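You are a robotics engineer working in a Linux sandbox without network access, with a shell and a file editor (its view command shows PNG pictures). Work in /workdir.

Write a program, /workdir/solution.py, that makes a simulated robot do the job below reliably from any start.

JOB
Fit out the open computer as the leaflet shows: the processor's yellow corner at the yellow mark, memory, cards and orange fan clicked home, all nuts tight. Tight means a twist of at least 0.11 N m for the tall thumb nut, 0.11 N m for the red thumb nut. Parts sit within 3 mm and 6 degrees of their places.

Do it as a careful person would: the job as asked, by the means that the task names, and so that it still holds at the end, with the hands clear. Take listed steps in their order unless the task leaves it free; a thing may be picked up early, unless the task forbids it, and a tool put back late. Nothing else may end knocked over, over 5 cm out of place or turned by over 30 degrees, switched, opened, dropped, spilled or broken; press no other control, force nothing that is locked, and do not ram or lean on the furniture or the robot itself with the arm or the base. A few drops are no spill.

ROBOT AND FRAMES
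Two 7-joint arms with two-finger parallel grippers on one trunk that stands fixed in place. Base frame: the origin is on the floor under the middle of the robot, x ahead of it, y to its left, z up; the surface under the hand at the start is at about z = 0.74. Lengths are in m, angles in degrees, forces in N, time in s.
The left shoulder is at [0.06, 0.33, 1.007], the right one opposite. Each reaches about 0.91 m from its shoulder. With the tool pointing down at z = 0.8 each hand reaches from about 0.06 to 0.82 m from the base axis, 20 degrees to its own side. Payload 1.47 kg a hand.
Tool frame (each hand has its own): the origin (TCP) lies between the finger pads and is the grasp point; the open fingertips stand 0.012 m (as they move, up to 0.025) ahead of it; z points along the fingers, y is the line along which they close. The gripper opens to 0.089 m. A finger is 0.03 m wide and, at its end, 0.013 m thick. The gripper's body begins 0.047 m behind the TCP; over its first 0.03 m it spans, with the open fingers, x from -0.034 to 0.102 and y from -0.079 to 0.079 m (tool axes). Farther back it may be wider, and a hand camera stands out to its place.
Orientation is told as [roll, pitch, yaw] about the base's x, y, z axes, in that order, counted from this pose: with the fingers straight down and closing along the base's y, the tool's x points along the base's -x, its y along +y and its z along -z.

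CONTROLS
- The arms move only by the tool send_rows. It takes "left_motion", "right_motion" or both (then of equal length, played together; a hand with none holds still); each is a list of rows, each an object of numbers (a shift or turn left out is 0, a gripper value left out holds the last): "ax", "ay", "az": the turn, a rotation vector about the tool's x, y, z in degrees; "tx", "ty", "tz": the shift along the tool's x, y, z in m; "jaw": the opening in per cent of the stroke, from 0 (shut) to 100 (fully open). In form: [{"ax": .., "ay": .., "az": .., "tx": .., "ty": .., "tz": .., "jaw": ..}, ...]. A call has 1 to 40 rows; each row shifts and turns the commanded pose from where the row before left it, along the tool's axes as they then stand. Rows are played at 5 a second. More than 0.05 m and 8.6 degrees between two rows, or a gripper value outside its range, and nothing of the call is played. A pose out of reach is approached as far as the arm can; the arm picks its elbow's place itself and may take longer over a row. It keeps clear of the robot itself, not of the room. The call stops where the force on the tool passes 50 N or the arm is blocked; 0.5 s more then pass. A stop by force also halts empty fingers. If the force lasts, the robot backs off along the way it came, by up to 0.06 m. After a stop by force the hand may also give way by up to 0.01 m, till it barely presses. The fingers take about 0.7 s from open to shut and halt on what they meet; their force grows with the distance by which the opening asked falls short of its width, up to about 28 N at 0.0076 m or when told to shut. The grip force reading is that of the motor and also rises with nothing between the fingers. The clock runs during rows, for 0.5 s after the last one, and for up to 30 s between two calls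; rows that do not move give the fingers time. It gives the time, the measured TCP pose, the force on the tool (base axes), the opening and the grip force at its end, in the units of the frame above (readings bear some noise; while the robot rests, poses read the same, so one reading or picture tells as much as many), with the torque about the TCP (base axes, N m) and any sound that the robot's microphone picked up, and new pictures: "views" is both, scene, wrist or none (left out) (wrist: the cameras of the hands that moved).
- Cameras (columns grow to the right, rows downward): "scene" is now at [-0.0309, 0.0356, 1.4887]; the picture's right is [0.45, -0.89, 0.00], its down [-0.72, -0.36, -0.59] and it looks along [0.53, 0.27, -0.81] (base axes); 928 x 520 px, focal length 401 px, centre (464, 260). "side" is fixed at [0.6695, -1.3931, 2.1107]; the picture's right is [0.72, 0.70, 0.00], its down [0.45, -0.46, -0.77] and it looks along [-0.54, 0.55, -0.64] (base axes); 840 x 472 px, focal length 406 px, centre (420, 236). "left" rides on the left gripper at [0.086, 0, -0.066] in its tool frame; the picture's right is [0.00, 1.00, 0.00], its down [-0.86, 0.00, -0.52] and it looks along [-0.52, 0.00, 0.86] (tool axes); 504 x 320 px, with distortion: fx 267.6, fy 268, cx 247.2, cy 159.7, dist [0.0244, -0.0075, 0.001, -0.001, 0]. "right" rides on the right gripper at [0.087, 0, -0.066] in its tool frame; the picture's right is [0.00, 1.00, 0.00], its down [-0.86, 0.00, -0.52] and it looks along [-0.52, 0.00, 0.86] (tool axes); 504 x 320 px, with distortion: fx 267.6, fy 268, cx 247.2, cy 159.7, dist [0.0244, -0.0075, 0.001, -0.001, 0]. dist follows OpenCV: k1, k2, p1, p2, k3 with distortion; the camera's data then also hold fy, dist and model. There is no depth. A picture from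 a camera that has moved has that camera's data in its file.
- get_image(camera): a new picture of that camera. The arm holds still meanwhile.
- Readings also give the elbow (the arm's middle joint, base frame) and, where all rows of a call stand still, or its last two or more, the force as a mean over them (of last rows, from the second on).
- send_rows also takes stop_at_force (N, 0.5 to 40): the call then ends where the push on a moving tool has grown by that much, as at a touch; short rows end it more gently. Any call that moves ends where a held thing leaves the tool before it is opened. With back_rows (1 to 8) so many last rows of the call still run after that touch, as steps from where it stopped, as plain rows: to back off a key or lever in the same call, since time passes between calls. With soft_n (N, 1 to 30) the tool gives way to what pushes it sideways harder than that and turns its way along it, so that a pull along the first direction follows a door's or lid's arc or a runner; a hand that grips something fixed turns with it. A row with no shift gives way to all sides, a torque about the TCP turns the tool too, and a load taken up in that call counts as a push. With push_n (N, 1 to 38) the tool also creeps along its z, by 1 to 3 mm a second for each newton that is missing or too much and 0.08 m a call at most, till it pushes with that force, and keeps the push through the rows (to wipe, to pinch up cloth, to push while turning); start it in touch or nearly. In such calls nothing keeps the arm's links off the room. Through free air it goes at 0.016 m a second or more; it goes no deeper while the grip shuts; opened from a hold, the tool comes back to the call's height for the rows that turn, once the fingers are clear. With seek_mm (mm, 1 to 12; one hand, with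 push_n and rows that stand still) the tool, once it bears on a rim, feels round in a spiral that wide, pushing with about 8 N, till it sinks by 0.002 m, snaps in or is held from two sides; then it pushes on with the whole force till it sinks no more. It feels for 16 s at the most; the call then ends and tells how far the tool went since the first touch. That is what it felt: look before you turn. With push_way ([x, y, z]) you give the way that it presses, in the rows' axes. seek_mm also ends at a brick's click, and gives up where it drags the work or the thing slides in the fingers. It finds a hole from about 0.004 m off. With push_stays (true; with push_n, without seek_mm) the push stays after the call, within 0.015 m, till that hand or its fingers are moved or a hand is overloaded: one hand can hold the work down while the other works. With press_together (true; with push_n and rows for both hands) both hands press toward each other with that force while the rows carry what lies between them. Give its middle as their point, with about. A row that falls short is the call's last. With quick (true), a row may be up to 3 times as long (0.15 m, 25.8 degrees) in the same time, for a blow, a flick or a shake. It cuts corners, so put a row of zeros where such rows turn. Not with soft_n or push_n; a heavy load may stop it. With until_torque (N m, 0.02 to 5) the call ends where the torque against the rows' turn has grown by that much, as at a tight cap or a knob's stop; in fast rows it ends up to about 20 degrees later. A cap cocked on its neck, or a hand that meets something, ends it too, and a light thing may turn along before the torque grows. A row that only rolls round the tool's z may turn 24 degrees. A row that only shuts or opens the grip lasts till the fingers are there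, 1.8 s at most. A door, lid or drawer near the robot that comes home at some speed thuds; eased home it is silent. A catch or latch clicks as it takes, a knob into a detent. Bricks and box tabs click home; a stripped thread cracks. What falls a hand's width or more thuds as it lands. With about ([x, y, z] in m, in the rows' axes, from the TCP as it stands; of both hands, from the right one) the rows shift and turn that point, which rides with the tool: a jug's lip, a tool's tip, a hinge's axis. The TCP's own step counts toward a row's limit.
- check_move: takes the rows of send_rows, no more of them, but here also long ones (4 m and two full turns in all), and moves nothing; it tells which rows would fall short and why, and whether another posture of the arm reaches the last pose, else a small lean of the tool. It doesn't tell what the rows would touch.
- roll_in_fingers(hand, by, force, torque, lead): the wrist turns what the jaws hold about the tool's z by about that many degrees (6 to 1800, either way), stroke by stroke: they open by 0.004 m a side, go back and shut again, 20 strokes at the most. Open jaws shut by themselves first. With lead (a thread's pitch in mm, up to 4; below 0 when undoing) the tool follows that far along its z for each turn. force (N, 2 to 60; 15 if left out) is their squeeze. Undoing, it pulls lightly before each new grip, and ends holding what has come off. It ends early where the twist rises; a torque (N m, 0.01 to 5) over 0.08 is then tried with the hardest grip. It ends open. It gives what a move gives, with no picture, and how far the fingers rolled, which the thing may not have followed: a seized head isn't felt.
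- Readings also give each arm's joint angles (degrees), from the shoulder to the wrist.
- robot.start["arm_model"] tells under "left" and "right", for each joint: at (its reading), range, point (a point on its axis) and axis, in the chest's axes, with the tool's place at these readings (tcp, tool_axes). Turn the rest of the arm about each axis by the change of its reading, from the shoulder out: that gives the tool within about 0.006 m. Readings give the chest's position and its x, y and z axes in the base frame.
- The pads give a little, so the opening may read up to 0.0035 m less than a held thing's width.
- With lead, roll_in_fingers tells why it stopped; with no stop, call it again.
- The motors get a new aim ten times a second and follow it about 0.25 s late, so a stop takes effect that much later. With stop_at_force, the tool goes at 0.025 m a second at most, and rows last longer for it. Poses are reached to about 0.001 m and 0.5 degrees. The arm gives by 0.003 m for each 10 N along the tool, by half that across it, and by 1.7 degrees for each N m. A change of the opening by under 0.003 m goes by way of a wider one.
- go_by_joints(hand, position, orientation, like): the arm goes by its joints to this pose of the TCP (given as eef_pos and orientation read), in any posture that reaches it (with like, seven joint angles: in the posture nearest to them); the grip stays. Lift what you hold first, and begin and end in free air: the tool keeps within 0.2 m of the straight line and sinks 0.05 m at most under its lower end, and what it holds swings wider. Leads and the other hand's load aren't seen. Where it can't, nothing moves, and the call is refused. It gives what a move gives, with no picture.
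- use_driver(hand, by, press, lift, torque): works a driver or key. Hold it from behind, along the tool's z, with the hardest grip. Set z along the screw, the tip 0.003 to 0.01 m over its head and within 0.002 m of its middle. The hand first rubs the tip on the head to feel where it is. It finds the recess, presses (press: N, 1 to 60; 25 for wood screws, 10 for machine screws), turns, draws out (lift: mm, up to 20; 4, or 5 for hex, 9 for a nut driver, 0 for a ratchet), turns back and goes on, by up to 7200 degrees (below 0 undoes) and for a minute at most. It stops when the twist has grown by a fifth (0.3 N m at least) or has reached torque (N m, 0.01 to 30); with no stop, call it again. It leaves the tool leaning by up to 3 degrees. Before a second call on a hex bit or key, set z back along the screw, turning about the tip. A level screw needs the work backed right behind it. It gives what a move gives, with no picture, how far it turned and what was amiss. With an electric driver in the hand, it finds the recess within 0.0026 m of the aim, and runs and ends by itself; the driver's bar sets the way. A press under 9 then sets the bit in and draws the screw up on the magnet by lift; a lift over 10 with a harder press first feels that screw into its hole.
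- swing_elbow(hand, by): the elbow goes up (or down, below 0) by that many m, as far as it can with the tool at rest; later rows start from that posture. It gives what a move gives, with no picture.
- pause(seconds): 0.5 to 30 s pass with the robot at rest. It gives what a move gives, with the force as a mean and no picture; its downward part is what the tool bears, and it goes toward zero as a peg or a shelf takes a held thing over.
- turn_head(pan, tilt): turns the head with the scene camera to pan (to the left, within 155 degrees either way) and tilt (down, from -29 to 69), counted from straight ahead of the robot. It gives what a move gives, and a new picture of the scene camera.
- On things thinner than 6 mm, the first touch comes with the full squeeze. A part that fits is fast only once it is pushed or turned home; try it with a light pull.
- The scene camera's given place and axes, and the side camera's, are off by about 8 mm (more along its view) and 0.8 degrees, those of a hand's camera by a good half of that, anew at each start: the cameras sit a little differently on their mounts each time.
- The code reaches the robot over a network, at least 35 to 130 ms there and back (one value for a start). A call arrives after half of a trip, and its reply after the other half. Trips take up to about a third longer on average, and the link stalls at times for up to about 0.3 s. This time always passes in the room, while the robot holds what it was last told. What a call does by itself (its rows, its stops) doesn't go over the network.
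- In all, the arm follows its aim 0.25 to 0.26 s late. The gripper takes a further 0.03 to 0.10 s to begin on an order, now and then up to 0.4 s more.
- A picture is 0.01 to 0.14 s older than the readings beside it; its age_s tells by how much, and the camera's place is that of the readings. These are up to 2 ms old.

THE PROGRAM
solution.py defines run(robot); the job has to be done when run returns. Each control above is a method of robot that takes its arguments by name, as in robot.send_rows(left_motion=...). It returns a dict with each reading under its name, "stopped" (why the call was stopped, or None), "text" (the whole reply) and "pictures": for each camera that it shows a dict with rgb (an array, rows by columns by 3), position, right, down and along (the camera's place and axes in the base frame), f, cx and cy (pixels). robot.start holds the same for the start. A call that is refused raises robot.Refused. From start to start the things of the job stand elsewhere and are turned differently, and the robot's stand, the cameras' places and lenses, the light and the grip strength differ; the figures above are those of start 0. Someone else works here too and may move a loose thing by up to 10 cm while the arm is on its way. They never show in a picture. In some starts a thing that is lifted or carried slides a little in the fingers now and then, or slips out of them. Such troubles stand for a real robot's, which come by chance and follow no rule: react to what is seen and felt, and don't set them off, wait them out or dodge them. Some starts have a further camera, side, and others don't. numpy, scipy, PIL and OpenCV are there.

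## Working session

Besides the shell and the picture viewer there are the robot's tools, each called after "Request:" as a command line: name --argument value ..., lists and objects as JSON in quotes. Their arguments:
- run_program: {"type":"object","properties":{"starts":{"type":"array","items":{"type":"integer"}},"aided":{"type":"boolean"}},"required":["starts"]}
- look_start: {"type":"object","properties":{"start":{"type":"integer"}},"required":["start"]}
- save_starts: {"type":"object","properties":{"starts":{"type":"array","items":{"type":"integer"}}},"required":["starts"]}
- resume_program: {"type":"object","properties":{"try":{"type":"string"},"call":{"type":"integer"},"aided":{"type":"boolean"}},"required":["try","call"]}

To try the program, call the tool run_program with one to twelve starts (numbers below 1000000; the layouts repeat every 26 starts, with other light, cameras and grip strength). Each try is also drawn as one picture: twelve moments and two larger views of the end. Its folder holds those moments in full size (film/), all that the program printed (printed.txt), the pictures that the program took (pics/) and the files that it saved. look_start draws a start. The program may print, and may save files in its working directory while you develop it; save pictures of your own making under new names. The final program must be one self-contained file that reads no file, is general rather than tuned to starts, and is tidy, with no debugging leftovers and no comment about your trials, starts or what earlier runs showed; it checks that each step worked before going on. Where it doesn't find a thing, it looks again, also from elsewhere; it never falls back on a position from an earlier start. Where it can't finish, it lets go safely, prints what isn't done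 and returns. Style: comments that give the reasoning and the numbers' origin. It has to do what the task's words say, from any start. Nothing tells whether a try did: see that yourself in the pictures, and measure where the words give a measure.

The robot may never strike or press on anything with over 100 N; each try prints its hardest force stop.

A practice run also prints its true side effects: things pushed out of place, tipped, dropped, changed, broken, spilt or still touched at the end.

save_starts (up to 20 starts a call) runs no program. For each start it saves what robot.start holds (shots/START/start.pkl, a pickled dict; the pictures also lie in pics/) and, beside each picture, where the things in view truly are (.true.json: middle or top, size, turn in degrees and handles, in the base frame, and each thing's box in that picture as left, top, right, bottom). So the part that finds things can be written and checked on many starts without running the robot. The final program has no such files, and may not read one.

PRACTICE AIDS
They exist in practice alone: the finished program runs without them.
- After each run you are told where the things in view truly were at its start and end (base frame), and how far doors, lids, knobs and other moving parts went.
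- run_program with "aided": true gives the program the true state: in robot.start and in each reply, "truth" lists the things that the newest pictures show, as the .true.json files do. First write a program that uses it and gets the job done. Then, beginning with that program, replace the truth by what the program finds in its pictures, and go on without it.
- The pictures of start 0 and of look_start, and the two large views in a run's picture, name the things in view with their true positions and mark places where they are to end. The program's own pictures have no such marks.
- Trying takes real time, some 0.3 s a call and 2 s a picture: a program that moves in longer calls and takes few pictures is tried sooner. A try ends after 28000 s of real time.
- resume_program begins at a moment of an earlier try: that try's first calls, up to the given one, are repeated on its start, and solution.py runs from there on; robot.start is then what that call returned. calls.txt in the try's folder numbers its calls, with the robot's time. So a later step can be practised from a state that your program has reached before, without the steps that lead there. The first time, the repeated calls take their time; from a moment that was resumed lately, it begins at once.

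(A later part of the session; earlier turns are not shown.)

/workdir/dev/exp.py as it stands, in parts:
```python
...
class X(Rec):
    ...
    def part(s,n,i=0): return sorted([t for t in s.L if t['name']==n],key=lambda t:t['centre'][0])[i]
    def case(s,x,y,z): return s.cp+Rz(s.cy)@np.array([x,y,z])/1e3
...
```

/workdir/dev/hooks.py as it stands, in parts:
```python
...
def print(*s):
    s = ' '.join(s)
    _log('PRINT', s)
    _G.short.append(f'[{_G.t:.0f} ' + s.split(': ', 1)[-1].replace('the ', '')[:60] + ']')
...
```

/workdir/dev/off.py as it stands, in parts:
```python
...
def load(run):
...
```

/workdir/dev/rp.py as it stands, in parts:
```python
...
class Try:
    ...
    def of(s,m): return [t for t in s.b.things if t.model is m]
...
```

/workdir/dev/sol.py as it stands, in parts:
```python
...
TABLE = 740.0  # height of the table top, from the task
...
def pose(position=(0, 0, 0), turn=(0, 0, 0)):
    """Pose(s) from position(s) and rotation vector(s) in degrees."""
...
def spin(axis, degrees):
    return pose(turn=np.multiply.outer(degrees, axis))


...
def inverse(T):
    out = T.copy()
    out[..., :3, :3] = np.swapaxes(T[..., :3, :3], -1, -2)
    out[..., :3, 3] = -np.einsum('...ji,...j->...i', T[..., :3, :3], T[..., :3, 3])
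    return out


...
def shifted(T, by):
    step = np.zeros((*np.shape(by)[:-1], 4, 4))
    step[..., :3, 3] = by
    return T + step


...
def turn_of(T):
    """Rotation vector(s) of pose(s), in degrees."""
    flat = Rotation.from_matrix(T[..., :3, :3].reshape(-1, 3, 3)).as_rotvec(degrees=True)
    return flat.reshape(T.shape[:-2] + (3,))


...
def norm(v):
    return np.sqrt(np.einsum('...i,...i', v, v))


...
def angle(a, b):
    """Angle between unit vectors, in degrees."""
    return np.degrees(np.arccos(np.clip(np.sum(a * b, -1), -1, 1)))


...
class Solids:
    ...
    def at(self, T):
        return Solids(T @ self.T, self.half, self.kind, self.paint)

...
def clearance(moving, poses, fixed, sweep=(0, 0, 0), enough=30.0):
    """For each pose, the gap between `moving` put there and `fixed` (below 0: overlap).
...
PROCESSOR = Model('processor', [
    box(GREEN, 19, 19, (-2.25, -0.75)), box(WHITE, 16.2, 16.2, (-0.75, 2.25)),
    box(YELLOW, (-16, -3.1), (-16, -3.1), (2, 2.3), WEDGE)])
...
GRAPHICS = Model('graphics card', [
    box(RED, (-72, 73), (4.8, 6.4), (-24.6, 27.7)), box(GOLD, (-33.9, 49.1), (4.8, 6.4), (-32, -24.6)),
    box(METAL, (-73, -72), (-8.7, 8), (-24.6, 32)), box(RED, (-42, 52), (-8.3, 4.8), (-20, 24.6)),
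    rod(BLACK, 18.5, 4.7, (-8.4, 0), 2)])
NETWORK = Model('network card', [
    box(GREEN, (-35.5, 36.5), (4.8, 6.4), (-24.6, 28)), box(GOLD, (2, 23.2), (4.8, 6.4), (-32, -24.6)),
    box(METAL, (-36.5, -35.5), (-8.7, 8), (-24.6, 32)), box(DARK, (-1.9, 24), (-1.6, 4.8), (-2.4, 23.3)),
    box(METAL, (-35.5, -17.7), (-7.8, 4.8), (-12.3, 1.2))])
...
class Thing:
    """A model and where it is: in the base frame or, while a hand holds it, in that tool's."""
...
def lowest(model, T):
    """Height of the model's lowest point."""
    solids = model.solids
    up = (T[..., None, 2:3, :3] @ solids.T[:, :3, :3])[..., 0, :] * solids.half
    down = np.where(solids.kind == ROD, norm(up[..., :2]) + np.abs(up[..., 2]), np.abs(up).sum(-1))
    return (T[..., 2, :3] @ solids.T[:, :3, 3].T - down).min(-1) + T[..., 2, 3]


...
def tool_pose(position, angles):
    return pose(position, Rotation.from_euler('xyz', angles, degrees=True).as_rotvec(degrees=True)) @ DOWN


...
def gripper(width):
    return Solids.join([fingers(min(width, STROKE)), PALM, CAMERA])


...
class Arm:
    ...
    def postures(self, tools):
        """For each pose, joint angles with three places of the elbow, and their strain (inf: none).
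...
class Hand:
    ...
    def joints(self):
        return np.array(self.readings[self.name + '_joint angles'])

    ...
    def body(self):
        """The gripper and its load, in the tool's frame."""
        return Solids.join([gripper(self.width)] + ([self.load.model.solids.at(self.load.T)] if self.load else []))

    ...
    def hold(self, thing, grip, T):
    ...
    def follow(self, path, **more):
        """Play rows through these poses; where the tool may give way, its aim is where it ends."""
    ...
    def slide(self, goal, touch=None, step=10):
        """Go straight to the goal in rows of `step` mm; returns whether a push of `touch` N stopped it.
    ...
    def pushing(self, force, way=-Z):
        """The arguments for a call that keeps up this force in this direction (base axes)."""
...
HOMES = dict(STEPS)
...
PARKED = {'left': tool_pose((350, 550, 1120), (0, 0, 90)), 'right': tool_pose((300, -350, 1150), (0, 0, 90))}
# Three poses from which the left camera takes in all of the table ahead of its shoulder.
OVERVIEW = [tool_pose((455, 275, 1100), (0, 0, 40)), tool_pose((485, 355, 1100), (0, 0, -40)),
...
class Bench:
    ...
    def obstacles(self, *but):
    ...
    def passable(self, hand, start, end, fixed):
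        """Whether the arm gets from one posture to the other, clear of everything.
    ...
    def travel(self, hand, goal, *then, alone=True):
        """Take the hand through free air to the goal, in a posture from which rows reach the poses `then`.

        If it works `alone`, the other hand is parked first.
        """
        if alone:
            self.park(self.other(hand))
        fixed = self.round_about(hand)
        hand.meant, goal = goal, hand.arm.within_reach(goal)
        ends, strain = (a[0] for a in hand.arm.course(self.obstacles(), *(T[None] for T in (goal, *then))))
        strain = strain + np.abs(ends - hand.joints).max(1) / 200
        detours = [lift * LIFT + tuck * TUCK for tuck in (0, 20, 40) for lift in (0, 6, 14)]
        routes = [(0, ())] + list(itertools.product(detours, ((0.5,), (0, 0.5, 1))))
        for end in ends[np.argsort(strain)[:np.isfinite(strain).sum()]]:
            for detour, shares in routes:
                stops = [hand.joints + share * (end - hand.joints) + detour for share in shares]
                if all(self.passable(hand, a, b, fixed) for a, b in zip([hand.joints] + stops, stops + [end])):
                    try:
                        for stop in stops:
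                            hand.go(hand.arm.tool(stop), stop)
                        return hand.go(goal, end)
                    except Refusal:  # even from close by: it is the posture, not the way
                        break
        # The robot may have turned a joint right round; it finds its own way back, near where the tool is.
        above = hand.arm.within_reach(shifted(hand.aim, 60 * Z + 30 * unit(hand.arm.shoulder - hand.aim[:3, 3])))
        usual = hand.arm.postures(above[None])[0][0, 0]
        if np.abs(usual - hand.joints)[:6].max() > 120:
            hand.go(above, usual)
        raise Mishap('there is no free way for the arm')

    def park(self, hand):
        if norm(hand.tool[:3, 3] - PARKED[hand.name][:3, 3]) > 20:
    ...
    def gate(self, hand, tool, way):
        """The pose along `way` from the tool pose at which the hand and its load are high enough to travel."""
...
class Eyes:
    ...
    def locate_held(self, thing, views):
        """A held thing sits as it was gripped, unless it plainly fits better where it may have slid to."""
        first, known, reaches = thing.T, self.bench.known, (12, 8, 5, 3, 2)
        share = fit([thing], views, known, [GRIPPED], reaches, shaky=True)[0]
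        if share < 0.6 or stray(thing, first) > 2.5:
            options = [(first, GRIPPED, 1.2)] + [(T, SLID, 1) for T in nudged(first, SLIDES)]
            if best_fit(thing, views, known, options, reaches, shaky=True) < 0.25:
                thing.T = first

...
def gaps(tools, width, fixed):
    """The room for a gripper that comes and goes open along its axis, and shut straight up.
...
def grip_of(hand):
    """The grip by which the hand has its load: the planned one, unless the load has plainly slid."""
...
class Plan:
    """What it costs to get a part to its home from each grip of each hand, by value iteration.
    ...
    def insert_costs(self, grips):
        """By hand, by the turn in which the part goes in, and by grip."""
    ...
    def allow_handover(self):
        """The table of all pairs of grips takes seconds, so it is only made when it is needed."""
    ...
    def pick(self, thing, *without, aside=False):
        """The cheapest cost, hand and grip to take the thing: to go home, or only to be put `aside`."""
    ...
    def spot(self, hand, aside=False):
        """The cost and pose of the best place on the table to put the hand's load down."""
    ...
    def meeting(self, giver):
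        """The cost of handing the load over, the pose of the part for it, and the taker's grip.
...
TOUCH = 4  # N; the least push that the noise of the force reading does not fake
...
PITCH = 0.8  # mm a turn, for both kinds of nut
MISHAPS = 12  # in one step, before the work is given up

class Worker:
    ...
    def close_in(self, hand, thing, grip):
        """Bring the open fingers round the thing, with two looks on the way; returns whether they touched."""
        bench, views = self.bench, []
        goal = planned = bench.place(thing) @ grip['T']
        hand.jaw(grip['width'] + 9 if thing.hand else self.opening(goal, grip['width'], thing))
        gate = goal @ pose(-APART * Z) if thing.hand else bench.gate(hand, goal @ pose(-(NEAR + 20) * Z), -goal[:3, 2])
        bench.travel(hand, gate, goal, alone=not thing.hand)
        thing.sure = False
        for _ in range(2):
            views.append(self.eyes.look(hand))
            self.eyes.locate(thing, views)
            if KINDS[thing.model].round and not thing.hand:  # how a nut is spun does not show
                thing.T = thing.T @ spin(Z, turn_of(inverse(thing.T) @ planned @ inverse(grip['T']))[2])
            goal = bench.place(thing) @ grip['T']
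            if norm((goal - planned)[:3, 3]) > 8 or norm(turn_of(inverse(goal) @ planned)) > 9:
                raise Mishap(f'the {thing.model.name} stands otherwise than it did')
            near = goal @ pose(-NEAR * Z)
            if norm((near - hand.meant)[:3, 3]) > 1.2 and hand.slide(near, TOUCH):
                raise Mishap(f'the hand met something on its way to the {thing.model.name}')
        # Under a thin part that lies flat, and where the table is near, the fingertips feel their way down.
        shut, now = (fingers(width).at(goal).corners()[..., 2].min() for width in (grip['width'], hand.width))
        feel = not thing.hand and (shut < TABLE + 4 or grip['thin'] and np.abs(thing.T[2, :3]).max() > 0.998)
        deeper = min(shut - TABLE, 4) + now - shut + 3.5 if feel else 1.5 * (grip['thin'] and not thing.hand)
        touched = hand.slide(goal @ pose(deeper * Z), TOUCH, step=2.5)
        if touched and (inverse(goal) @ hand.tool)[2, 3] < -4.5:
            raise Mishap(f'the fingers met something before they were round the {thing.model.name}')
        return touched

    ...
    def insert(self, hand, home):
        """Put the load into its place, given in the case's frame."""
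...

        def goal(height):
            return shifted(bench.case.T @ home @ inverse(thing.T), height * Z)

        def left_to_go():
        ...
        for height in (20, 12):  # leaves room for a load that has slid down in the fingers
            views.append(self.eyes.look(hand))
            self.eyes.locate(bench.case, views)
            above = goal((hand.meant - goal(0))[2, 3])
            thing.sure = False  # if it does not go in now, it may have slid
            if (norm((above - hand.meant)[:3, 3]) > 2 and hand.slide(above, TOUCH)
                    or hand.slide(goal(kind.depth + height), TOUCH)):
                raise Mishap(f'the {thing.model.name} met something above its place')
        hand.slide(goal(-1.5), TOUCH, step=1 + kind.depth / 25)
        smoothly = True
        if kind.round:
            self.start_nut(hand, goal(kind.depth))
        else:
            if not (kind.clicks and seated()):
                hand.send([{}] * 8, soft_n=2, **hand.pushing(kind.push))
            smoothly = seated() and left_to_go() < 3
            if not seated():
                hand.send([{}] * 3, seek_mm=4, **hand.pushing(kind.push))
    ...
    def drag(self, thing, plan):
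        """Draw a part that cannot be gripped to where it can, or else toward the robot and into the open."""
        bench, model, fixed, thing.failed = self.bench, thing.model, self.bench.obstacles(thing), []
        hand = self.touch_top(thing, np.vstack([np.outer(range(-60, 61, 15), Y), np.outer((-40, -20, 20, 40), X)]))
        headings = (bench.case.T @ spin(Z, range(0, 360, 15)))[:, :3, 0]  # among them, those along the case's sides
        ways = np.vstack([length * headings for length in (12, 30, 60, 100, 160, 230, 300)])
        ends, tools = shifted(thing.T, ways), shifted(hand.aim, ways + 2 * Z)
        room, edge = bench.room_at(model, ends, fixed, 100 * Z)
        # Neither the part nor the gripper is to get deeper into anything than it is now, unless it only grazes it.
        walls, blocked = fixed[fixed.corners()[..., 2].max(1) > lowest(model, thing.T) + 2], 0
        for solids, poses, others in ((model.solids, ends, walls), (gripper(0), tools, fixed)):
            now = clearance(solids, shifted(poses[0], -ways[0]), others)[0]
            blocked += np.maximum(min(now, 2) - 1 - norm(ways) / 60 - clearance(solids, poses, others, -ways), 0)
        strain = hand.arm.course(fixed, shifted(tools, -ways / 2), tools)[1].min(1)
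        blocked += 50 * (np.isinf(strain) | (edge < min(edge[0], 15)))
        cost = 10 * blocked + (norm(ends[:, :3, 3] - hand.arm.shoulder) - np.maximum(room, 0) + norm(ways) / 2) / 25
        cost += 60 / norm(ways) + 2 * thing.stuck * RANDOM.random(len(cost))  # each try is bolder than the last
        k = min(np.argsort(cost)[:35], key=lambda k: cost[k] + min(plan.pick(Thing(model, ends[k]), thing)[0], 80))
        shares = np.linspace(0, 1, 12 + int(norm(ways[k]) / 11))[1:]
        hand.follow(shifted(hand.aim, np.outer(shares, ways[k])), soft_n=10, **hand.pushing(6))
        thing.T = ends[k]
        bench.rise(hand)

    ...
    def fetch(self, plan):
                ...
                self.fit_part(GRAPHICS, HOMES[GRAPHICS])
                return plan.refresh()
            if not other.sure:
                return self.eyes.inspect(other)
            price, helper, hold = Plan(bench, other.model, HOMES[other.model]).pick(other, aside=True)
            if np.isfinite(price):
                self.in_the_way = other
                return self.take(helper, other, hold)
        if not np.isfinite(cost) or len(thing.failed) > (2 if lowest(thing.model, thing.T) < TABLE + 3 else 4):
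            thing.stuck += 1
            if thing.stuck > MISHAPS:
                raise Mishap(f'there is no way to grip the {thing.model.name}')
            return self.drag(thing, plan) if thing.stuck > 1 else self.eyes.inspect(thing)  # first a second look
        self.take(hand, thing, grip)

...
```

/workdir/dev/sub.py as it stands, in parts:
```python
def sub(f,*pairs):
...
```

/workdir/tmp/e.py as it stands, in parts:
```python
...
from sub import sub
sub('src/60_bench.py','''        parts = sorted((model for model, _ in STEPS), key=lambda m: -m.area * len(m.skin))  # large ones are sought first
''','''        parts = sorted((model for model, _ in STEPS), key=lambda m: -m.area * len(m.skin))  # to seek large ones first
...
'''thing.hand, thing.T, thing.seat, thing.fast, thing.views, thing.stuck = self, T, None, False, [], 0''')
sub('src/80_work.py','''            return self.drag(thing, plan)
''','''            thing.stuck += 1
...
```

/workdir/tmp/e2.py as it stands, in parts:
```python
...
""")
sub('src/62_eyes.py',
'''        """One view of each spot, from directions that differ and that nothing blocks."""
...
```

```bash
cd /workdir && python3 - <<'E'
import sys; sys.path.insert(0,'dev')
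from sub import sub
sub('src/60_bench.py',
'''        for end in ends[np.argsort(strain)[:np.isfinite(strain).sum()]]:
            for detour, shares in routes:
                stops = [hand.joints + share * (end - hand.joints) + detour for share in shares]
                if all(self.passable(hand, a, b, fixed) for a, b in zip([hand.joints] + stops, stops + [end])):
''','''        hubs = hand.arm.postures(np.array([shifted(HUB, hand.arm.shoulder * Y / 2), PARKED[hand.name]]))[0][:, 0, :6]
        for end in ends[np.argsort(strain)[:np.isfinite(strain).sum()]]:
            ways = [[hand.joints + share * (end - hand.joints) + detour for share in shares]
                    for detour, shares in routes]
            ways += [[np.append(hub, joints[6]) for joints in (hand.joints, end)] for hub in hubs]
            for stops in ways:
                if all(self.passable(hand, a, b, fixed) for a, b in zip([hand.joints] + stops, stops + [end])):
''',
'''            hand.go(above, usual)
        raise''','''            hand.go(above, usual)
        elif above[2, 3] < HUB[2, 3] and clearance(hand.body(), above, fixed, (hand.aim - above)[:3, 3])[0] > 0:
            hand.slide(above, touch=8)  # the next try begins with more room
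        raise''',
'''# Three poses from which''','''HUB = tool_pose((430, 0, 1080), (0, 0, 0))  # high over the table, where the wrist can roll right round
# Three poses from which''')
sub('src/62_eyes.py',
'''        first, known, reaches = thing.T, self.bench.known, (12, 8, 5, 3, 2)
''','''        first, known, reaches = thing.T, self.bench.known, (12, 8, 5, 3, 2)
        if thing.model is PROCESSOR and first[2, 2] > 0:  # taken face down: its yellow corner would mislead the fit
            return
''')
sub('src/80_work.py',
'''        deeper = min(shut - TABLE, 4) + now - shut + 3.5 if feel else 1.5 * (grip['thin'] and not thing.hand)
''','''        deeper = min(shut - TABLE, 4) + now - shut + 3.5 if feel else 1.5 * (grip['thin'] and not thing.hand)
        if thing.hand and thing.model is PROCESSOR:  # it is flush with the giver's tips, and the arms differ by 3 mm
            deeper = 6.5
''',
'''MISHAPS = 12 ''','''MISHAPS = 20 ''',
'''        def goal(height):
            return shifted(bench.case.T @ home @ inverse(thing.T), height * Z)
''','''        # A card's bracket passes the rear wall by only 2 mm; a second try keeps further off till it is below the rim.
        aside = 3 * (thing.model in (NETWORK, GRAPHICS) and self.tries > 1)

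        def goal(height):
            place = pose(aside * (height > kind.depth + 8) * X) @ home
            return shifted(bench.case.T @ place @ inverse(thing.T), height * Z)
''',
'''        hand.slide(goal(-1.5), TOUCH, step=1 + kind.depth / 25)
''','''        if aside:
            hand.slide(goal(kind.depth + 5), TOUCH, 1.5)
        hand.slide(goal(-1.5), TOUCH, step=1 + kind.depth / 25)
''',
'''        k = min(np.argsort(cost)[:35], key=lambda k: cost[k] + min(plan.pick(Thing(model, ends[k]), thing)[0], 80))
        shares = np.linspace(0, 1, 12 + int(norm(ways[k]) / 11))[1:]
        hand.follow(shifted(hand.aim, np.outer(shares, ways[k])), soft_n=10, **hand.pushing(6))
        thing.T = ends[k]
''','''
        def motion(k, turn, share=1):
            return pose(thing.T[:3, 3] + share * ways[k]) @ spin(Z, share * turn) @ pose(-thing.T[:3, 3])

        def price(k, turn):
            tool = shifted(motion(k, turn) @ hand.aim, 2 * Z)
            if turn and (clearance(gripper(0), tool, fixed)[0] < 1 or abs(hand.joints[6]) + abs(turn) > 165):
                return np.inf
            return cost[k] + abs(turn) / 30 + min(plan.pick(Thing(model, motion(k, turn) @ thing.T), thing)[0], 80)

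        # The processor is small enough to turn with upright fingertips, so that it lies along a narrow strip.
        turns = (0, -22, 22, -45, 45) if model is PROCESSOR and hand.aim[2, 2] < -0.99 else (0,)
        best = min(itertools.product(np.argsort(cost)[:35], turns), key=lambda option: price(*option))
        shares = np.linspace(0, 1, 12 + int(norm(ways[best[0]]) / 11))[1:]
        hand.follow(np.array([motion(*best, share) for share in shares]) @ hand.aim, soft_n=10, **hand.pushing(6))
        thing.T = motion(*best) @ thing.T
''',
'''(2 if lowest(thing.model, thing.T) < TABLE + 3 else 4)''','''(2 if lowest(thing.model, thing.T) < TABLE + 9 else 4)''')
E
dev/build.sh; awk 'length>120' dev/sol.py
cat > tmp/c3.py <<'E'
import sys; sys.path.insert(0,'dev'); sys.path.insert(0,'tmp')
from a1 import *
import time as tm
def spy(t):
    for h in t.b.hands:
        def go(goal,j,halvings=3,h=h,f=h.go): print('   go',goal[:3,3].round(),j.round()); return f(goal,j)
        h.go=go
t=at('036_start515',255,'v'); b=t.b; h=b.right; spy(t)
p=Plan(b,PROCESSOR,HOMES[PROCESSOR]); c,part=p.spot(h); goal=part@inverse(h.load.T)
try: b.travel(h,b.gate(h,goal,Z),goal); print('515 ok')
except Mishap as m: print('515',m)
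# handover
t=at('036_start516',285,'>'); b=t.b; n=t.of(PROCESSOR)[0]; p=Plan(b,PROCESSOR,HOMES[PROCESSOR]); p.allow_handover(); c,m,g=p.meeting(b.right)
print('516 up',n.T[2,2],'gap',[round(float(clearance(gripper(w),n.T@g['T']@pose(d*Z),gripper(37))[0]),1) for w in (47,37) for d in (0,6.5,10)])
T=inverse(g['T']@pose(6.5*Z)); b.right.load=None; b.left.hold(n,g,T); t.w.tries=5
print('inserts',p.insert_costs(grip_of(b.left))[0].min(),'regrip',p.regrip.ravel(),'spot',p.spot(b.left)[0], p.spot(b.left)[1][2,2])
for time in (460,700):
    t=at('036_start523',time,'drag'); b=t.b; n=t.of(PROCESSOR)[0]; p=Plan(b,PROCESSOR,HOMES[PROCESSOR]); p.allow_handover(); T0=n.T; n.stuck=2
    t.r.floor=752.0; c=tm.process_time()
    try: t.w.drag(n,p)
    except Mishap as m: print(m)
    c2,hh,g=p.pick(n); tool=n.T@g['T']
    print('523',(inverse(b.case.T)@T0)[:3,3].round(),'->',(inverse(b.case.T)@n.T)[:3,3].round(),'turn',turn_of(n.T@inverse(T0)).round(),'pick',round(c2,1),'was',round(p.pick(Thing(PROCESSOR,T0),n)[0],1),'gap',gaps(tool[None],38,b.obstacles(n)),'tilt',round(angle(tool[:3,2],-Z)),'cpu',round(tm.process_time()-c))
E
timeout 250 python3 tmp/c3.py
```

```text
   go [ 475. -251.  938.] [ 32. -15.  -6. 145. -58.  49. 110.]
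   go [ 407. -263.  940.] [ 27.  -6.  -3. 128. -21.  78. -25.]
   go [ 318. -151. 1003.] [  22.    3.    0.  111.   16.  108. -159.]
   go [477. -87. 892.] [  22.   43.    0.   71.   16.  108. -159.]
515 ok
516 up 1.0 gap [5.6, 5.6, 5.6, 2.5, 2.5, 2.5]
inserts 33.08588849965484 regrip [ 6.61 28.6 ] spot 14.273525129562957 1.0
523 [76. -9.  7.] -> [ 68. -38.   7.] turn [  0.  -0. -22.] pick 24.1 was 60.8 gap [1.56] tilt 0 cpu 9
523 [ 79. -46.   8.] -> [ 71. -75.   8.] turn [0. 0. 0.] pick 23.9 was 66.7 gap [1.68] tilt 3 cpu 12
```

```bash
cd /workdir; ls; ls runs 2>/dev/null | tail -5; wc -l dev/sol.py solution.py; grep -n "def travel" -A110 dev/sol.py
```

```text
__pycache__
dev
pics
runs
shots
solution.py
src
start0
tmp
036_start519
036_start520
036_start521
036_start522
036_start523
  2507 dev/sol.py
  2590 solution.py
  5097 total
1419:    def travel(self, hand, goal, *then, alone=True):
1420-        """Take the hand through free air to the goal, in a posture from which rows reach the poses `then`.
1421-
1422-        If it works `alone`, the other hand is parked first.
1423-        """
1424-        if alone:
1425-            self.park(self.other(hand))
1426-        fixed = self.round_about(hand)
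1427-        hand.meant, goal = goal, hand.arm.within_reach(goal)
1428-        ends, strain = (a[0] for a in hand.arm.course(self.obstacles(), *(T[None] for T in (goal, *then))))
1429-        strain = strain + np.abs(ends - hand.joints).max(1) / 200
1430-        detours = [lift * LIFT + tuck * TUCK for tuck in (0, 20, 40) for lift in (0, 6, 14)]
1431-        routes = [(0, ())] + list(itertools.product(detours, ((0.5,), (0, 0.5, 1))))
1432-        hubs = hand.arm.postures(np.array([shifted(HUB, hand.arm.shoulder * Y / 2), PARKED[hand.name]]))[0][:, 0, :6]
1433-        for end in ends[np.argsort(strain)[:np.isfinite(strain).sum()]]:
1434-            ways = [[hand.joints + share * (end - hand.joints) + detour for share in shares]
1435-                    for detour, shares in routes]
1436-            ways += [[np.append(hub, joints[6]) for joints in (hand.joints, end)] for hub in hubs]
1437-            for stops in ways:
1438-                if all(self.passable(hand, a, b, fixed) for a, b in zip([hand.joints] + stops, stops + [end])):
1439-                    try:
1440-                        for stop in stops:
1441-                            hand.go(hand.arm.tool(stop), stop)
1442-                        return hand.go(goal, end)
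1443-                    except Refusal:  # even from close by: it is the posture, not the way
1444-                        break
1445-        # The robot may have turned a joint right round; it finds its own way back, near where the tool is.
1446-        above = hand.arm.within_reach(shifted(hand.aim, 60 * Z + 30 * unit(hand.arm.shoulder - hand.aim[:3, 3])))
1447-        usual = hand.arm.postures(above[None])[0][0, 0]
1448-        if np.abs(usual - hand.joints)[:6].max() > 120:
1449-            hand.go(above, usual)
1450-        elif above[2, 3] < HUB[2, 3] and clearance(hand.body(), above, fixed, (hand.aim - above)[:3, 3])[0] > 0:
1451-            hand.slide(above, touch=8)  # the next try begins with more room
1452-        raise Mishap('there is no free way for the arm')
1453-
1454-    def park(self, hand):
1455-        if norm(hand.tool[:3, 3] - PARKED[hand.name][:3, 3]) > 20:
1456-            self.travel(hand, PARKED[hand.name], alone=False)
1457-
1458-    def gate(self, hand, tool, way):
1459-        """The pose along `way` from the tool pose at which the hand and its load are high enough to travel."""
1460-        low = apply(tool, hand.body().corners().reshape(-1, 3))[:, 2].min()
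1461-        return shifted(tool, way * max(HIGH + 4 - low, 0) / max(way[2], 0.4))
1462-
1463-    def rise(self, hand):
1464-        """Up to travelling height: a load goes straight up, empty fingers back along their own axis."""
1465-        if hand.load and self.leaflet.T is not None:  # first out from under the leaflet, which leans
1466-            backs = hand.aim @ pose(-np.outer(range(0, 100, 20), Z))
1467-            if k := (clearance(gripper(hand.width), backs, solids_of([self.leaflet]), 150 * Z) > 1).argmax():
1468-                hand.slide(backs[k], touch=16)
1469-        beside = not hand.load and norm((hand.aim - self.other(hand).aim)[:3, 3]) < APART - 20
1470-        gate = self.gate(hand, hand.aim @ pose(-APART * beside * Z), Z if hand.load else -hand.aim[:3, 2])
1471-        if norm((gate - hand.aim)[:3, 3]) > 6 and hand.slide(gate, touch=16):
1472-            raise Mishap('the hand caught on something as it rose')
1473-
1474-
1475-# --------------------------------------------------------------------- looking
1476-# How far a thing may be from where it is thought to be, in mm and degrees.  Neighbouring edge
1477-# points err alike, so a spread that is to hold its own against them is a quarter of the true one.
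1478-STILL = np.array([4, 4, 0.2, 0.3, 0.3, 4])  # measured before, and not touched since
1479-GRIPPED = np.array([0.2, 0.05, 0.2, 0.1, 0.5, 0.1])  # in the tool's axes, as the fingers shut on it
1480-SLID = np.array([1.5, 0.1, 3, 0.3, 5, 0.3])  # the pads fix all but two slides and a swing
1481-SLIDES = np.array([(x, 0, z, 0, swing, 0) for x, z, swing in (
1482-    (0, 0, 0), (0, 6, 0), (0, 12, 0), (6, 0, 0), (-6, 0, 0), (0, 2, 10), (0, 2, -10))], float)
1483-FAR_SLIDES = np.array([(x, 0, z, 0, swing, 0) for x, z, swing in itertools.product(
1484-    range(-24, 25, 8), range(-8, 41, 8), range(-72, 73, 12))])
1485-SEATED = np.array([0.5, 0.5, 0.05, 0.1, 0.1, 1])
1486-STUCK = pose([8 * Z] + [6 * Z] * 4, 12 * np.array([0 * Z, X, -X, Y, -Y]))  # ways to stick above the seat
1487-ON_STUD = np.array([0.1, 0.1, 2, 0.1, 0.1, 0.1])
1488-DRIFT = np.array([1.5, 1.5, 0.01, 0.002, 0.002, 0.5])  # the case stands loose and creeps as parts go in
1489-
1490-
1491-def upright(thing):
1492-    """Of the poses in which a part looks alike, the one with z most nearly up; a lying nut gets a level y."""
1493-    if thing.model not in KINDS:
1494-        return thing.T
1495-    kind = KINDS[thing.model]
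1496-    T = max(thing.T @ kind.twins, key=lambda T: T[2, 2])
1497-    return T @ spin(Z, np.degrees(np.arctan2(T[2, 1], T[2, 0]))) if kind.round and abs(T[2, 2]) < 0.99 else T
1498-
1499-
1500-class Eyes:
1501-    """Takes pictures with the hand cameras and keeps the bench's things up to date by them."""
1502-
1503-    def __init__(self, bench):
1504-        self.bench = bench
1505-
1506-    def look(self, hand):
1507-        picture = hand.picture()
1508-        tools = {h: h.tool for h in self.bench.hands}
1509-        # The picture and the readings each tell the tool's pose with a noise of their own.
1510-        tools[hand] = nudged(hand.tool, difference(camera_pose(picture) @ inverse(MOUNT), hand.tool) / 2)
1511-        robot = Solids.join([part for h, T in tools.items() for part in (
1512-            fingers(h.width).at(T), PALM.at(T), h.arm.solids(h.joints))] + [CAMERA.at(tools[self.bench.other(hand)])])
1513-        robot.half = robot.half + 1
1514-        view = View(picture, hand, tools, robot, hand.mount)
1515-        view.gain = hand.gain
1516-        return view
1517-
1518-    def look_at(self, hand, spots, distance):
1519-        """One view of each spot, from directions that differ and that nothing blocks."""
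1520-        bench, other, views = self.bench, self.bench.other(hand), []
1521-        turns = FROM_ASIDE if other.load else FROM_ABOVE
1522-        turns, scales = np.tile(turns, (3, 1, 1)), np.repeat([1, 1.25, 1.6], len(turns))
1523-        sight = (turns @ hand.mount)[:, :3, :3] @ unit(Z - 0.15 * Y)  # the fingers hide the picture's foot
1524-        if not other.load:
1525-            bench.park(other)
1526-        fixed, screens = bench.round_about(hand), Solids.join([bench.obstacles(), gripper(other.width).at(other.tool)])
1527-        for spot in spots:
1528-            tools = shifted(turns, spot - (distance * scales)[:, None] * sight - turns[:, :3, :3] @ hand.mount[:3, 3])
1529-            joints, strain = hand.arm.postures(tools)
```

```bash
cd /workdir; ls runs/036_start515; tail -15 runs/036_start515/calls.txt | cut -c1-250; echo; tail -30 runs/036_start515/printed.txt | cut -c1-250; cat tmp/c3.py; cat tmp/a1.py; grep -n "def go\b" -A22 dev/sol.py; grep -n "def call" -A25 dev/sol.py
```

```text
calls.txt
film
film.png
log.txt
pics
printed.txt
rec.pkl
solution.py
96 226.5 s get_image
97 230.9 s go_by_joints
98 230.9 s get_image
99 233.3 s go_by_joints
100 233.3 s get_image
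101 235.2 s send_rows
102 238.7 s go_by_joints
103 242.2 s go_by_joints
104 242.2 s get_image
105 248.3 s send_rows
106 248.3 s get_image
107 249.6 s send_rows
108 254.2 s send_rows
109 255.1 s send_rows
110 260.7 s send_rows

t 261 cpu 182 views 45 proc:R45 [174 fingers met something before they were round processor] proc:L45 [212 fingers met something before they were round processor] proc:R45 v45 [261 there is no free way for arm] v45 [261 there is no free way for arm] 
import sys; sys.path.insert(0,'dev'); sys.path.insert(0,'tmp')
from a1 import *
import time as tm
def spy(t):
    for h in t.b.hands:
        def go(goal,j,halvings=3,h=h,f=h.go): print('   go',goal[:3,3].round(),j.round()); return f(goal,j)
        h.go=go
t=at('036_start515',255,'v'); b=t.b; h=b.right; spy(t)
p=Plan(b,PROCESSOR,HOMES[PROCESSOR]); c,part=p.spot(h); goal=part@inverse(h.load.T)
try: b.travel(h,b.gate(h,goal,Z),goal); print('515 ok')
except Mishap as m: print('515',m)
# handover
t=at('036_start516',285,'>'); b=t.b; n=t.of(PROCESSOR)[0]; p=Plan(b,PROCESSOR,HOMES[PROCESSOR]); p.allow_handover(); c,m,g=p.meeting(b.right)
print('516 up',n.T[2,2],'gap',[round(float(clearance(gripper(w),n.T@g['T']@pose(d*Z),gripper(37))[0]),1) for w in (47,37) for d in (0,6.5,10)])
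T=inverse(g['T']@pose(6.5*Z)); b.right.load=None; b.left.hold(n,g,T); t.w.tries=5
print('inserts',p.insert_costs(grip_of(b.left))[0].min(),'regrip',p.regrip.ravel(),'spot',p.spot(b.left)[0], p.spot(b.left)[1][2,2])
for time in (460,700):
    t=at('036_start523',time,'drag'); b=t.b; n=t.of(PROCESSOR)[0]; p=Plan(b,PROCESSOR,HOMES[PROCESSOR]); p.allow_handover(); T0=n.T; n.stuck=2
    t.r.floor=752.0; c=tm.process_time()
    try: t.w.drag(n,p)
    except Mishap as m: print(m)
    c2,hh,g=p.pick(n); tool=n.T@g['T']
    print('523',(inverse(b.case.T)@T0)[:3,3].round(),'->',(inverse(b.case.T)@n.T)[:3,3].round(),'turn',turn_of(n.T@inverse(T0)).round(),'pick',round(c2,1),'was',round(p.pick(Thing(PROCESSOR,T0),n)[0],1),'gap',gaps(tool[None],38,b.obstacles(n)),'tilt',round(angle(tool[:3,2],-Z)),'cpu',round(tm.process_time()-c))
import sys; sys.path.insert(0,'dev')
from rp import *
def truth(t,name):
    i=max(i for i in t.raw if i<=t.last)
    for j in range(i,max(i-6,0),-1):
        r=[(np.round(np.array(o['centre'])*1000),o['yaw'],o['tilt'],o.get('foot_top_z')) for o in t.raw[j]['truth'] or [] if name in o['name']]
        if r: return r
def at(run,time,code='drag'):
    t=Try(run); t.last=0
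    for e in t.ev:
        if e[0]=='view': t.last=e[1]
        if e[0]=='act' and e[1].startswith(code) and e[-1]['readings']['time_s']>time: return t.restore(e[-1])
if __name__=='__main__':
  ims=[]
  for run,time in (('034_start474',2110),('034_start481',1580),('034_start487',1900)):
    t=at(run,time); n=min((n for n in t.of(DISK) if n.T is not None and n.seat is None),key=lambda n:n.T[2,3])
    print(run,truth(t,'disk'),'lowest',lowest(DISK,n.T),'gap',gap_of(n,[o for o in t.b.known if o is not n and o.model.name!='table']), t.b.case.T[:3,3].round(), t.b.x,t.b.y)
    why2(t,n,top=3)
    ims+=t.crops([t.last-1,t.last],n,50,2)
  sheet(ims,2,'/workdir/tmp/a.png',1)
1156:    def go(self, goal, joints, halvings=3):
1157-        """Go by the joints.  With a load the robot refuses some long swings that it takes in halves."""
1158-        angles = Rotation.from_matrix((goal @ DOWN)[:3, :3]).as_euler('xyz', degrees=True)
1159-        try:
1160-            stopped = self.call('go_by_joints', goal, hand=self.name, position=(goal[:3, 3] / 1000).tolist(),
1161-                                orientation=angles.tolist(), like=joints.tolist())
1162-        except Refusal:
1163-            if not halvings or np.abs(joints - self.joints).max() < 20:
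1164-                raise
1165-            middle = (self.joints + joints) / 2
1166-            self.go(self.arm.tool(middle), middle, halvings - 1)
1167-            return self.go(goal, joints, halvings - 1)
1168-        if stopped:
1169-            raise Mishap('the arm was stopped on its way')
1170-
1171-    def follow(self, path, **more):
1172-        """Play rows through these poses; where the tool may give way, its aim is where it ends."""
1173-        steps = inverse(np.vstack([self.aim[None], path[:-1]])) @ path
1174-        rows = [dict(zip(('tx', 'ty', 'tz', 'ax', 'ay', 'az'), row))
1175-                for row in np.hstack([steps[:, :3, 3] / 1000, turn_of(steps)]).tolist()]
1176-        return self.send(rows, None if 'push_n' in more else path[-1], **more)
1177-
1178-    def slide(self, goal, touch=None, step=10):
1138:    def call(self, control, aim=None, **arguments):
1139-        """Give an order that moves this hand, by plan to `aim`; returns whether it was stopped."""
1140-        try:
1141-            self.readings.update(getattr(self.robot, control)(**arguments))
1142-        except self.robot.Refused as reason:
1143-            raise Refusal(f'the robot refused: {reason}') from reason
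1144-        self.pops += self.heard('pop')
1145-        stopped = bool(self.readings['stopped']) or self.heard('leant on')
1146-        self.aim = self.tool if stopped or aim is None else aim
1147-        if self.load and (self.heard('left the tool') or self.width < self.grip['width'] * 0.4):
1148-            thing = self.let_go()
1149-            thing.lose()
1150-            raise Mishap(f'the {thing.model.name} slipped out of the fingers')
1151-        return stopped
1152-
1153-    def send(self, rows, aim=None, **more):
1154-        return self.call('send_rows', aim, **{self.name + '_motion': rows}, **more)
1155-
1156-    def go(self, goal, joints, halvings=3):
1157-        """Go by the joints.  With a load the robot refuses some long swings that it takes in halves."""
1158-        angles = Rotation.from_matrix((goal @ DOWN)[:3, :3]).as_euler('xyz', degrees=True)
1159-        try:
1160-            stopped = self.call('go_by_joints', goal, hand=self.name, position=(goal[:3, 3] / 1000).tolist(),
1161-                                orientation=angles.tolist(), like=joints.tolist())
1162-        except Refusal:
1163-            if not halvings or np.abs(joints - self.joints).max() < 20:
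```

```bash
cd /workdir; ls dev; cat dev/build.sh; cat dev/hooks.py 2>/dev/null | head -90
```

```text
__pycache__
arm0.pkl
ba.py
base0.py
brief.sh
build.sh
cover.py
exp.py
fake.py
gap.py
held.py
held2.py
hooks.py
kin0.py
lay.py
lg.sh
ls.sh
mk.sh
mode_drops.py
mode_full.py
mode_resume.py
mode_steps.py
mode_survey.py
mode_world.py
mos.py
off.py
ortho.py
pal.py
palfit.py
rec.py
rp.py
sharp.py
show.py
sol.py
sub.py
t1.py
t2.py
t3.py
tomo.py
touches.py
world.py
#!/bin/bash
cd /workdir; python - <<'P'
import glob,os
t='dev/sol.%d'%os.getpid()
open(t,'w').write('\n\n'.join(open(f).read().strip('\n')+'\n' for f in sorted(glob.glob('src/*.py'))))
os.replace(t,'dev/sol.py')
P


# ======================================================== development hooks (not in the final program)
import os, pickle, time, traceback, builtins
np.set_printoptions(precision=1, suppress=True, linewidth=200)
_ST = int(os.getcwd().rsplit('start', 1)[1].split('_')[0])
_LOG, _REC = open('log.txt', 'w'), open('rec.pkl', 'wb')
class _G: t = 0; calls = 0; truth = []; views = 0; depth = 0; met = []; bench = None; short = []; side = None
def _log(*a): builtins.print(f'{_G.t:6.1f} c{time.process_time():4.0f} #{_G.calls:<4}' + '  ' * _G.depth, *a, file=_LOG, flush=True)
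def _rec(*a):
    global _REC
    if _REC.tell() > 30e6: _G.part = getattr(_G, 'part', 0) + 1; _REC = open(f'rec{_G.part}.pkl', 'wb')
    pickle.dump(a, _REC); _REC.flush()
def print(*s):
    s = ' '.join(s)
    _log('PRINT', s)
    _G.short.append(f'[{_G.t:.0f} ' + s.split(': ', 1)[-1].replace('the ', '')[:60] + ']')
def _arr(s): return s.T, s.half, s.kind, s.paint
def _state():
    b = _G.bench
    return dict(things=[(t.model.name, t.T, t.hand and t.hand.name, t.seat, t.sure, t.last) for t in b.things], tviews=[[v.id for v in t.views] for t in b.things], x=b.x, y=b.y, room=_arr(b.room),
                mounts={h.name: h.mount.copy() for h in b.hands}, gains={h.name: h.gain.copy() for h in b.hands}, calls=_G.calls, t=_G.t,
                hands={h.name: (h.aim, h.grip, MOUNT) for h in b.hands}, readings={k: v for k, v in b.left.readings.items() if k not in ('pictures', 'truth')})
def _versus(t):
    if t.T is None: return 'LOST'
    T = _G.bench.place(t); n = 'open computer case' if t.model is CASE else t.model.name
    c = [l for l in _G.truth if l['name'] == n]; tilt = angle(T[:3, 2], Z); yaw = np.degrees(np.arctan2(T[1, 0], T[0, 0]))
    if not c: return f'at {T[:3, 3]} yaw {yaw:.0f} tilt {tilt:.0f}'
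    l = min(c, key=lambda l: norm(np.array(l['centre']) * 1e3 - T[:3, 3]))
    d = T[:3, 3] - np.array(l['centre']) * 1e3 + (47 * Z if t.model is CASE else 0)
    return f"err {d} yaw {yaw:.0f}/{l['yaw']:.0f} tilt {tilt:.0f}/{l['tilt']}" + (' BAD' if norm(d) > 3.2 else '')
class _Robot:
    def __init__(s, r): s.r, s.start, s.Refused = r, r.start, r.Refused
    def __getattr__(s, name):
        def call(**a):
            try: out = getattr(s.r, name)(**a)
            except s.Refused as e:
                _G.calls += 1; _log('REFUSED', name, str(e)[:100], np.array(a.get('position', 0)) * 1e3, np.array(a.get('orientation', 0)), np.array(a.get('like', 0)).round()); raise
            _G.calls += 1
            if name == 'get_image':
                _G.truth = out.get('truth') or []; return out
            t0, _G.t = _G.t, out['time_s']
            h = a.get('hand') or ('left' if 'left_motion' in a else 'right'); rows = a.get(h + '_motion', [])
            what = ' '.join(f'{k}={v}' for k, v in a.items() if k in ('stop_at_force', 'push_n', 'seek_mm', 'soft_n', 'by', 'torque'))
            d = np.sum([[r.get(k, 0) for k in ('tx', 'ty', 'tz')] for r in rows], 0) * 1e3 if rows else ''
            jaw = [round(r['jaw'] * .89, 1) for r in rows if 'jaw' in r] or ''
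            text = [x for x in out['text'].split('\n') if not x.startswith(('left joints', 'right joints', 'left_', 'right_', 'time_s', 'chest', 'head', 'truth', 'It is shown'))]
            _log('.', name[:2], h[0], len(rows) or '', d, jaw, what, '->', np.array(out[h + '_eef_pos']) * 1e3, np.array(out[h + '_orientation']), 'F', np.array(out[h + '_force']),
                 f"w{out[h + '_width'] * 1e3:.1f} dt{_G.t - t0:.1f}", 'STOP' if out['stopped'] else '', ' | '.join(text)[:260])
            return out
        return call
def _wrap(cls, name, before=None, after=None):
    f = getattr(cls, name)
    def g(self, *a, **k):
        if before: before(*a)
        _G.depth += 1
        try: out = f(self, *a, **k)
        finally: _G.depth -= 1
        if after: after(out, *a)
        return out
    setattr(cls, name, g)
_fit = fit
def fit(*a, **k):
    out = _fit(*a, **k); _G.met.append(out); return out
_search = search
def search(model, *a):
    found, like, met = out = _search(model, *a)
    _log('search', model.name, f'like {like:.2f} met {met:.2f} gap {gap_of(found, _G.bench.known):.0f}', _versus(found)); return out
def _looked(v, hand):
    v.id = _G.views; _G.views += 1
    _rec('view', v.id, dict(hand=hand.name, tools={h.name: T.copy() for h, T in v.tools.items()}, grippers=_arr(v.grippers), focal=v.focal, centre=v.centre,
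                            png=cv2.imencode('.png', v.rgb, [cv2.IMWRITE_PNG_COMPRESSION, 1])[1], truth=_G.truth, calls=_G.calls))
    _log('view', v.id, hand.name)
_ix = lambda t: _G.bench.things.index(t)
_tilt = lambda T: f'{angle(T[:3, 2], -Z):.0f}'
_wrap(Eyes, 'look', None, _looked)
def _locating(name):
    f = getattr(Eyes, name)
    def g(self, t, views, *a):
        _G.met = []; T0 = t.T; _rec(name, _ix(t), [v.id for v in views], a, _state())
        try: return f(self, t, views, *a)
        finally: _log(name, t.model.name, 'held' if t.hand else '', [v.id for v in views], 'met', ' '.join(f'{m[0] * 100:.0f}' for m in _G.met[-9:]), f'of {_G.met[-1][1] if _G.met else 0:.0f}',
                      *(('moved', (t.T - T0)[:3, 3], turn_of(t.T @ inverse(T0))) if t.T is not None else ()), _versus(t))
    setattr(Eyes, name, g)
for _n in ('locate', 'locate_held', 'locate_seated', 'locate_nut', 'measure'): _locating(_n)
_wrap(Eyes, 'identify', lambda views, wanted, near=None, patient=1: (_rec('identify', [_ix(t) for t in wanted], [v.id for v in views], near, _state()), _log('identify', [v.id for v in views], near)))
_wrap(Eyes, 'inspect', lambda t: (_rec('inspect', _ix(t), _G.views, None, _state()), _log('INSPECT', t.model.name)), lambda out, t: _log('inspected', t.model.name, t.sure, _versus(t)))
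_wrap(Eyes, 'inspect_held', lambda h: _act('held?'))
_wrap(Eyes, 'survey', None, lambda out: _rec('surveyed', _state()))
def _act(s): _G.short.append(s); _log(s.upper()); _rec('act', s, _state())
```

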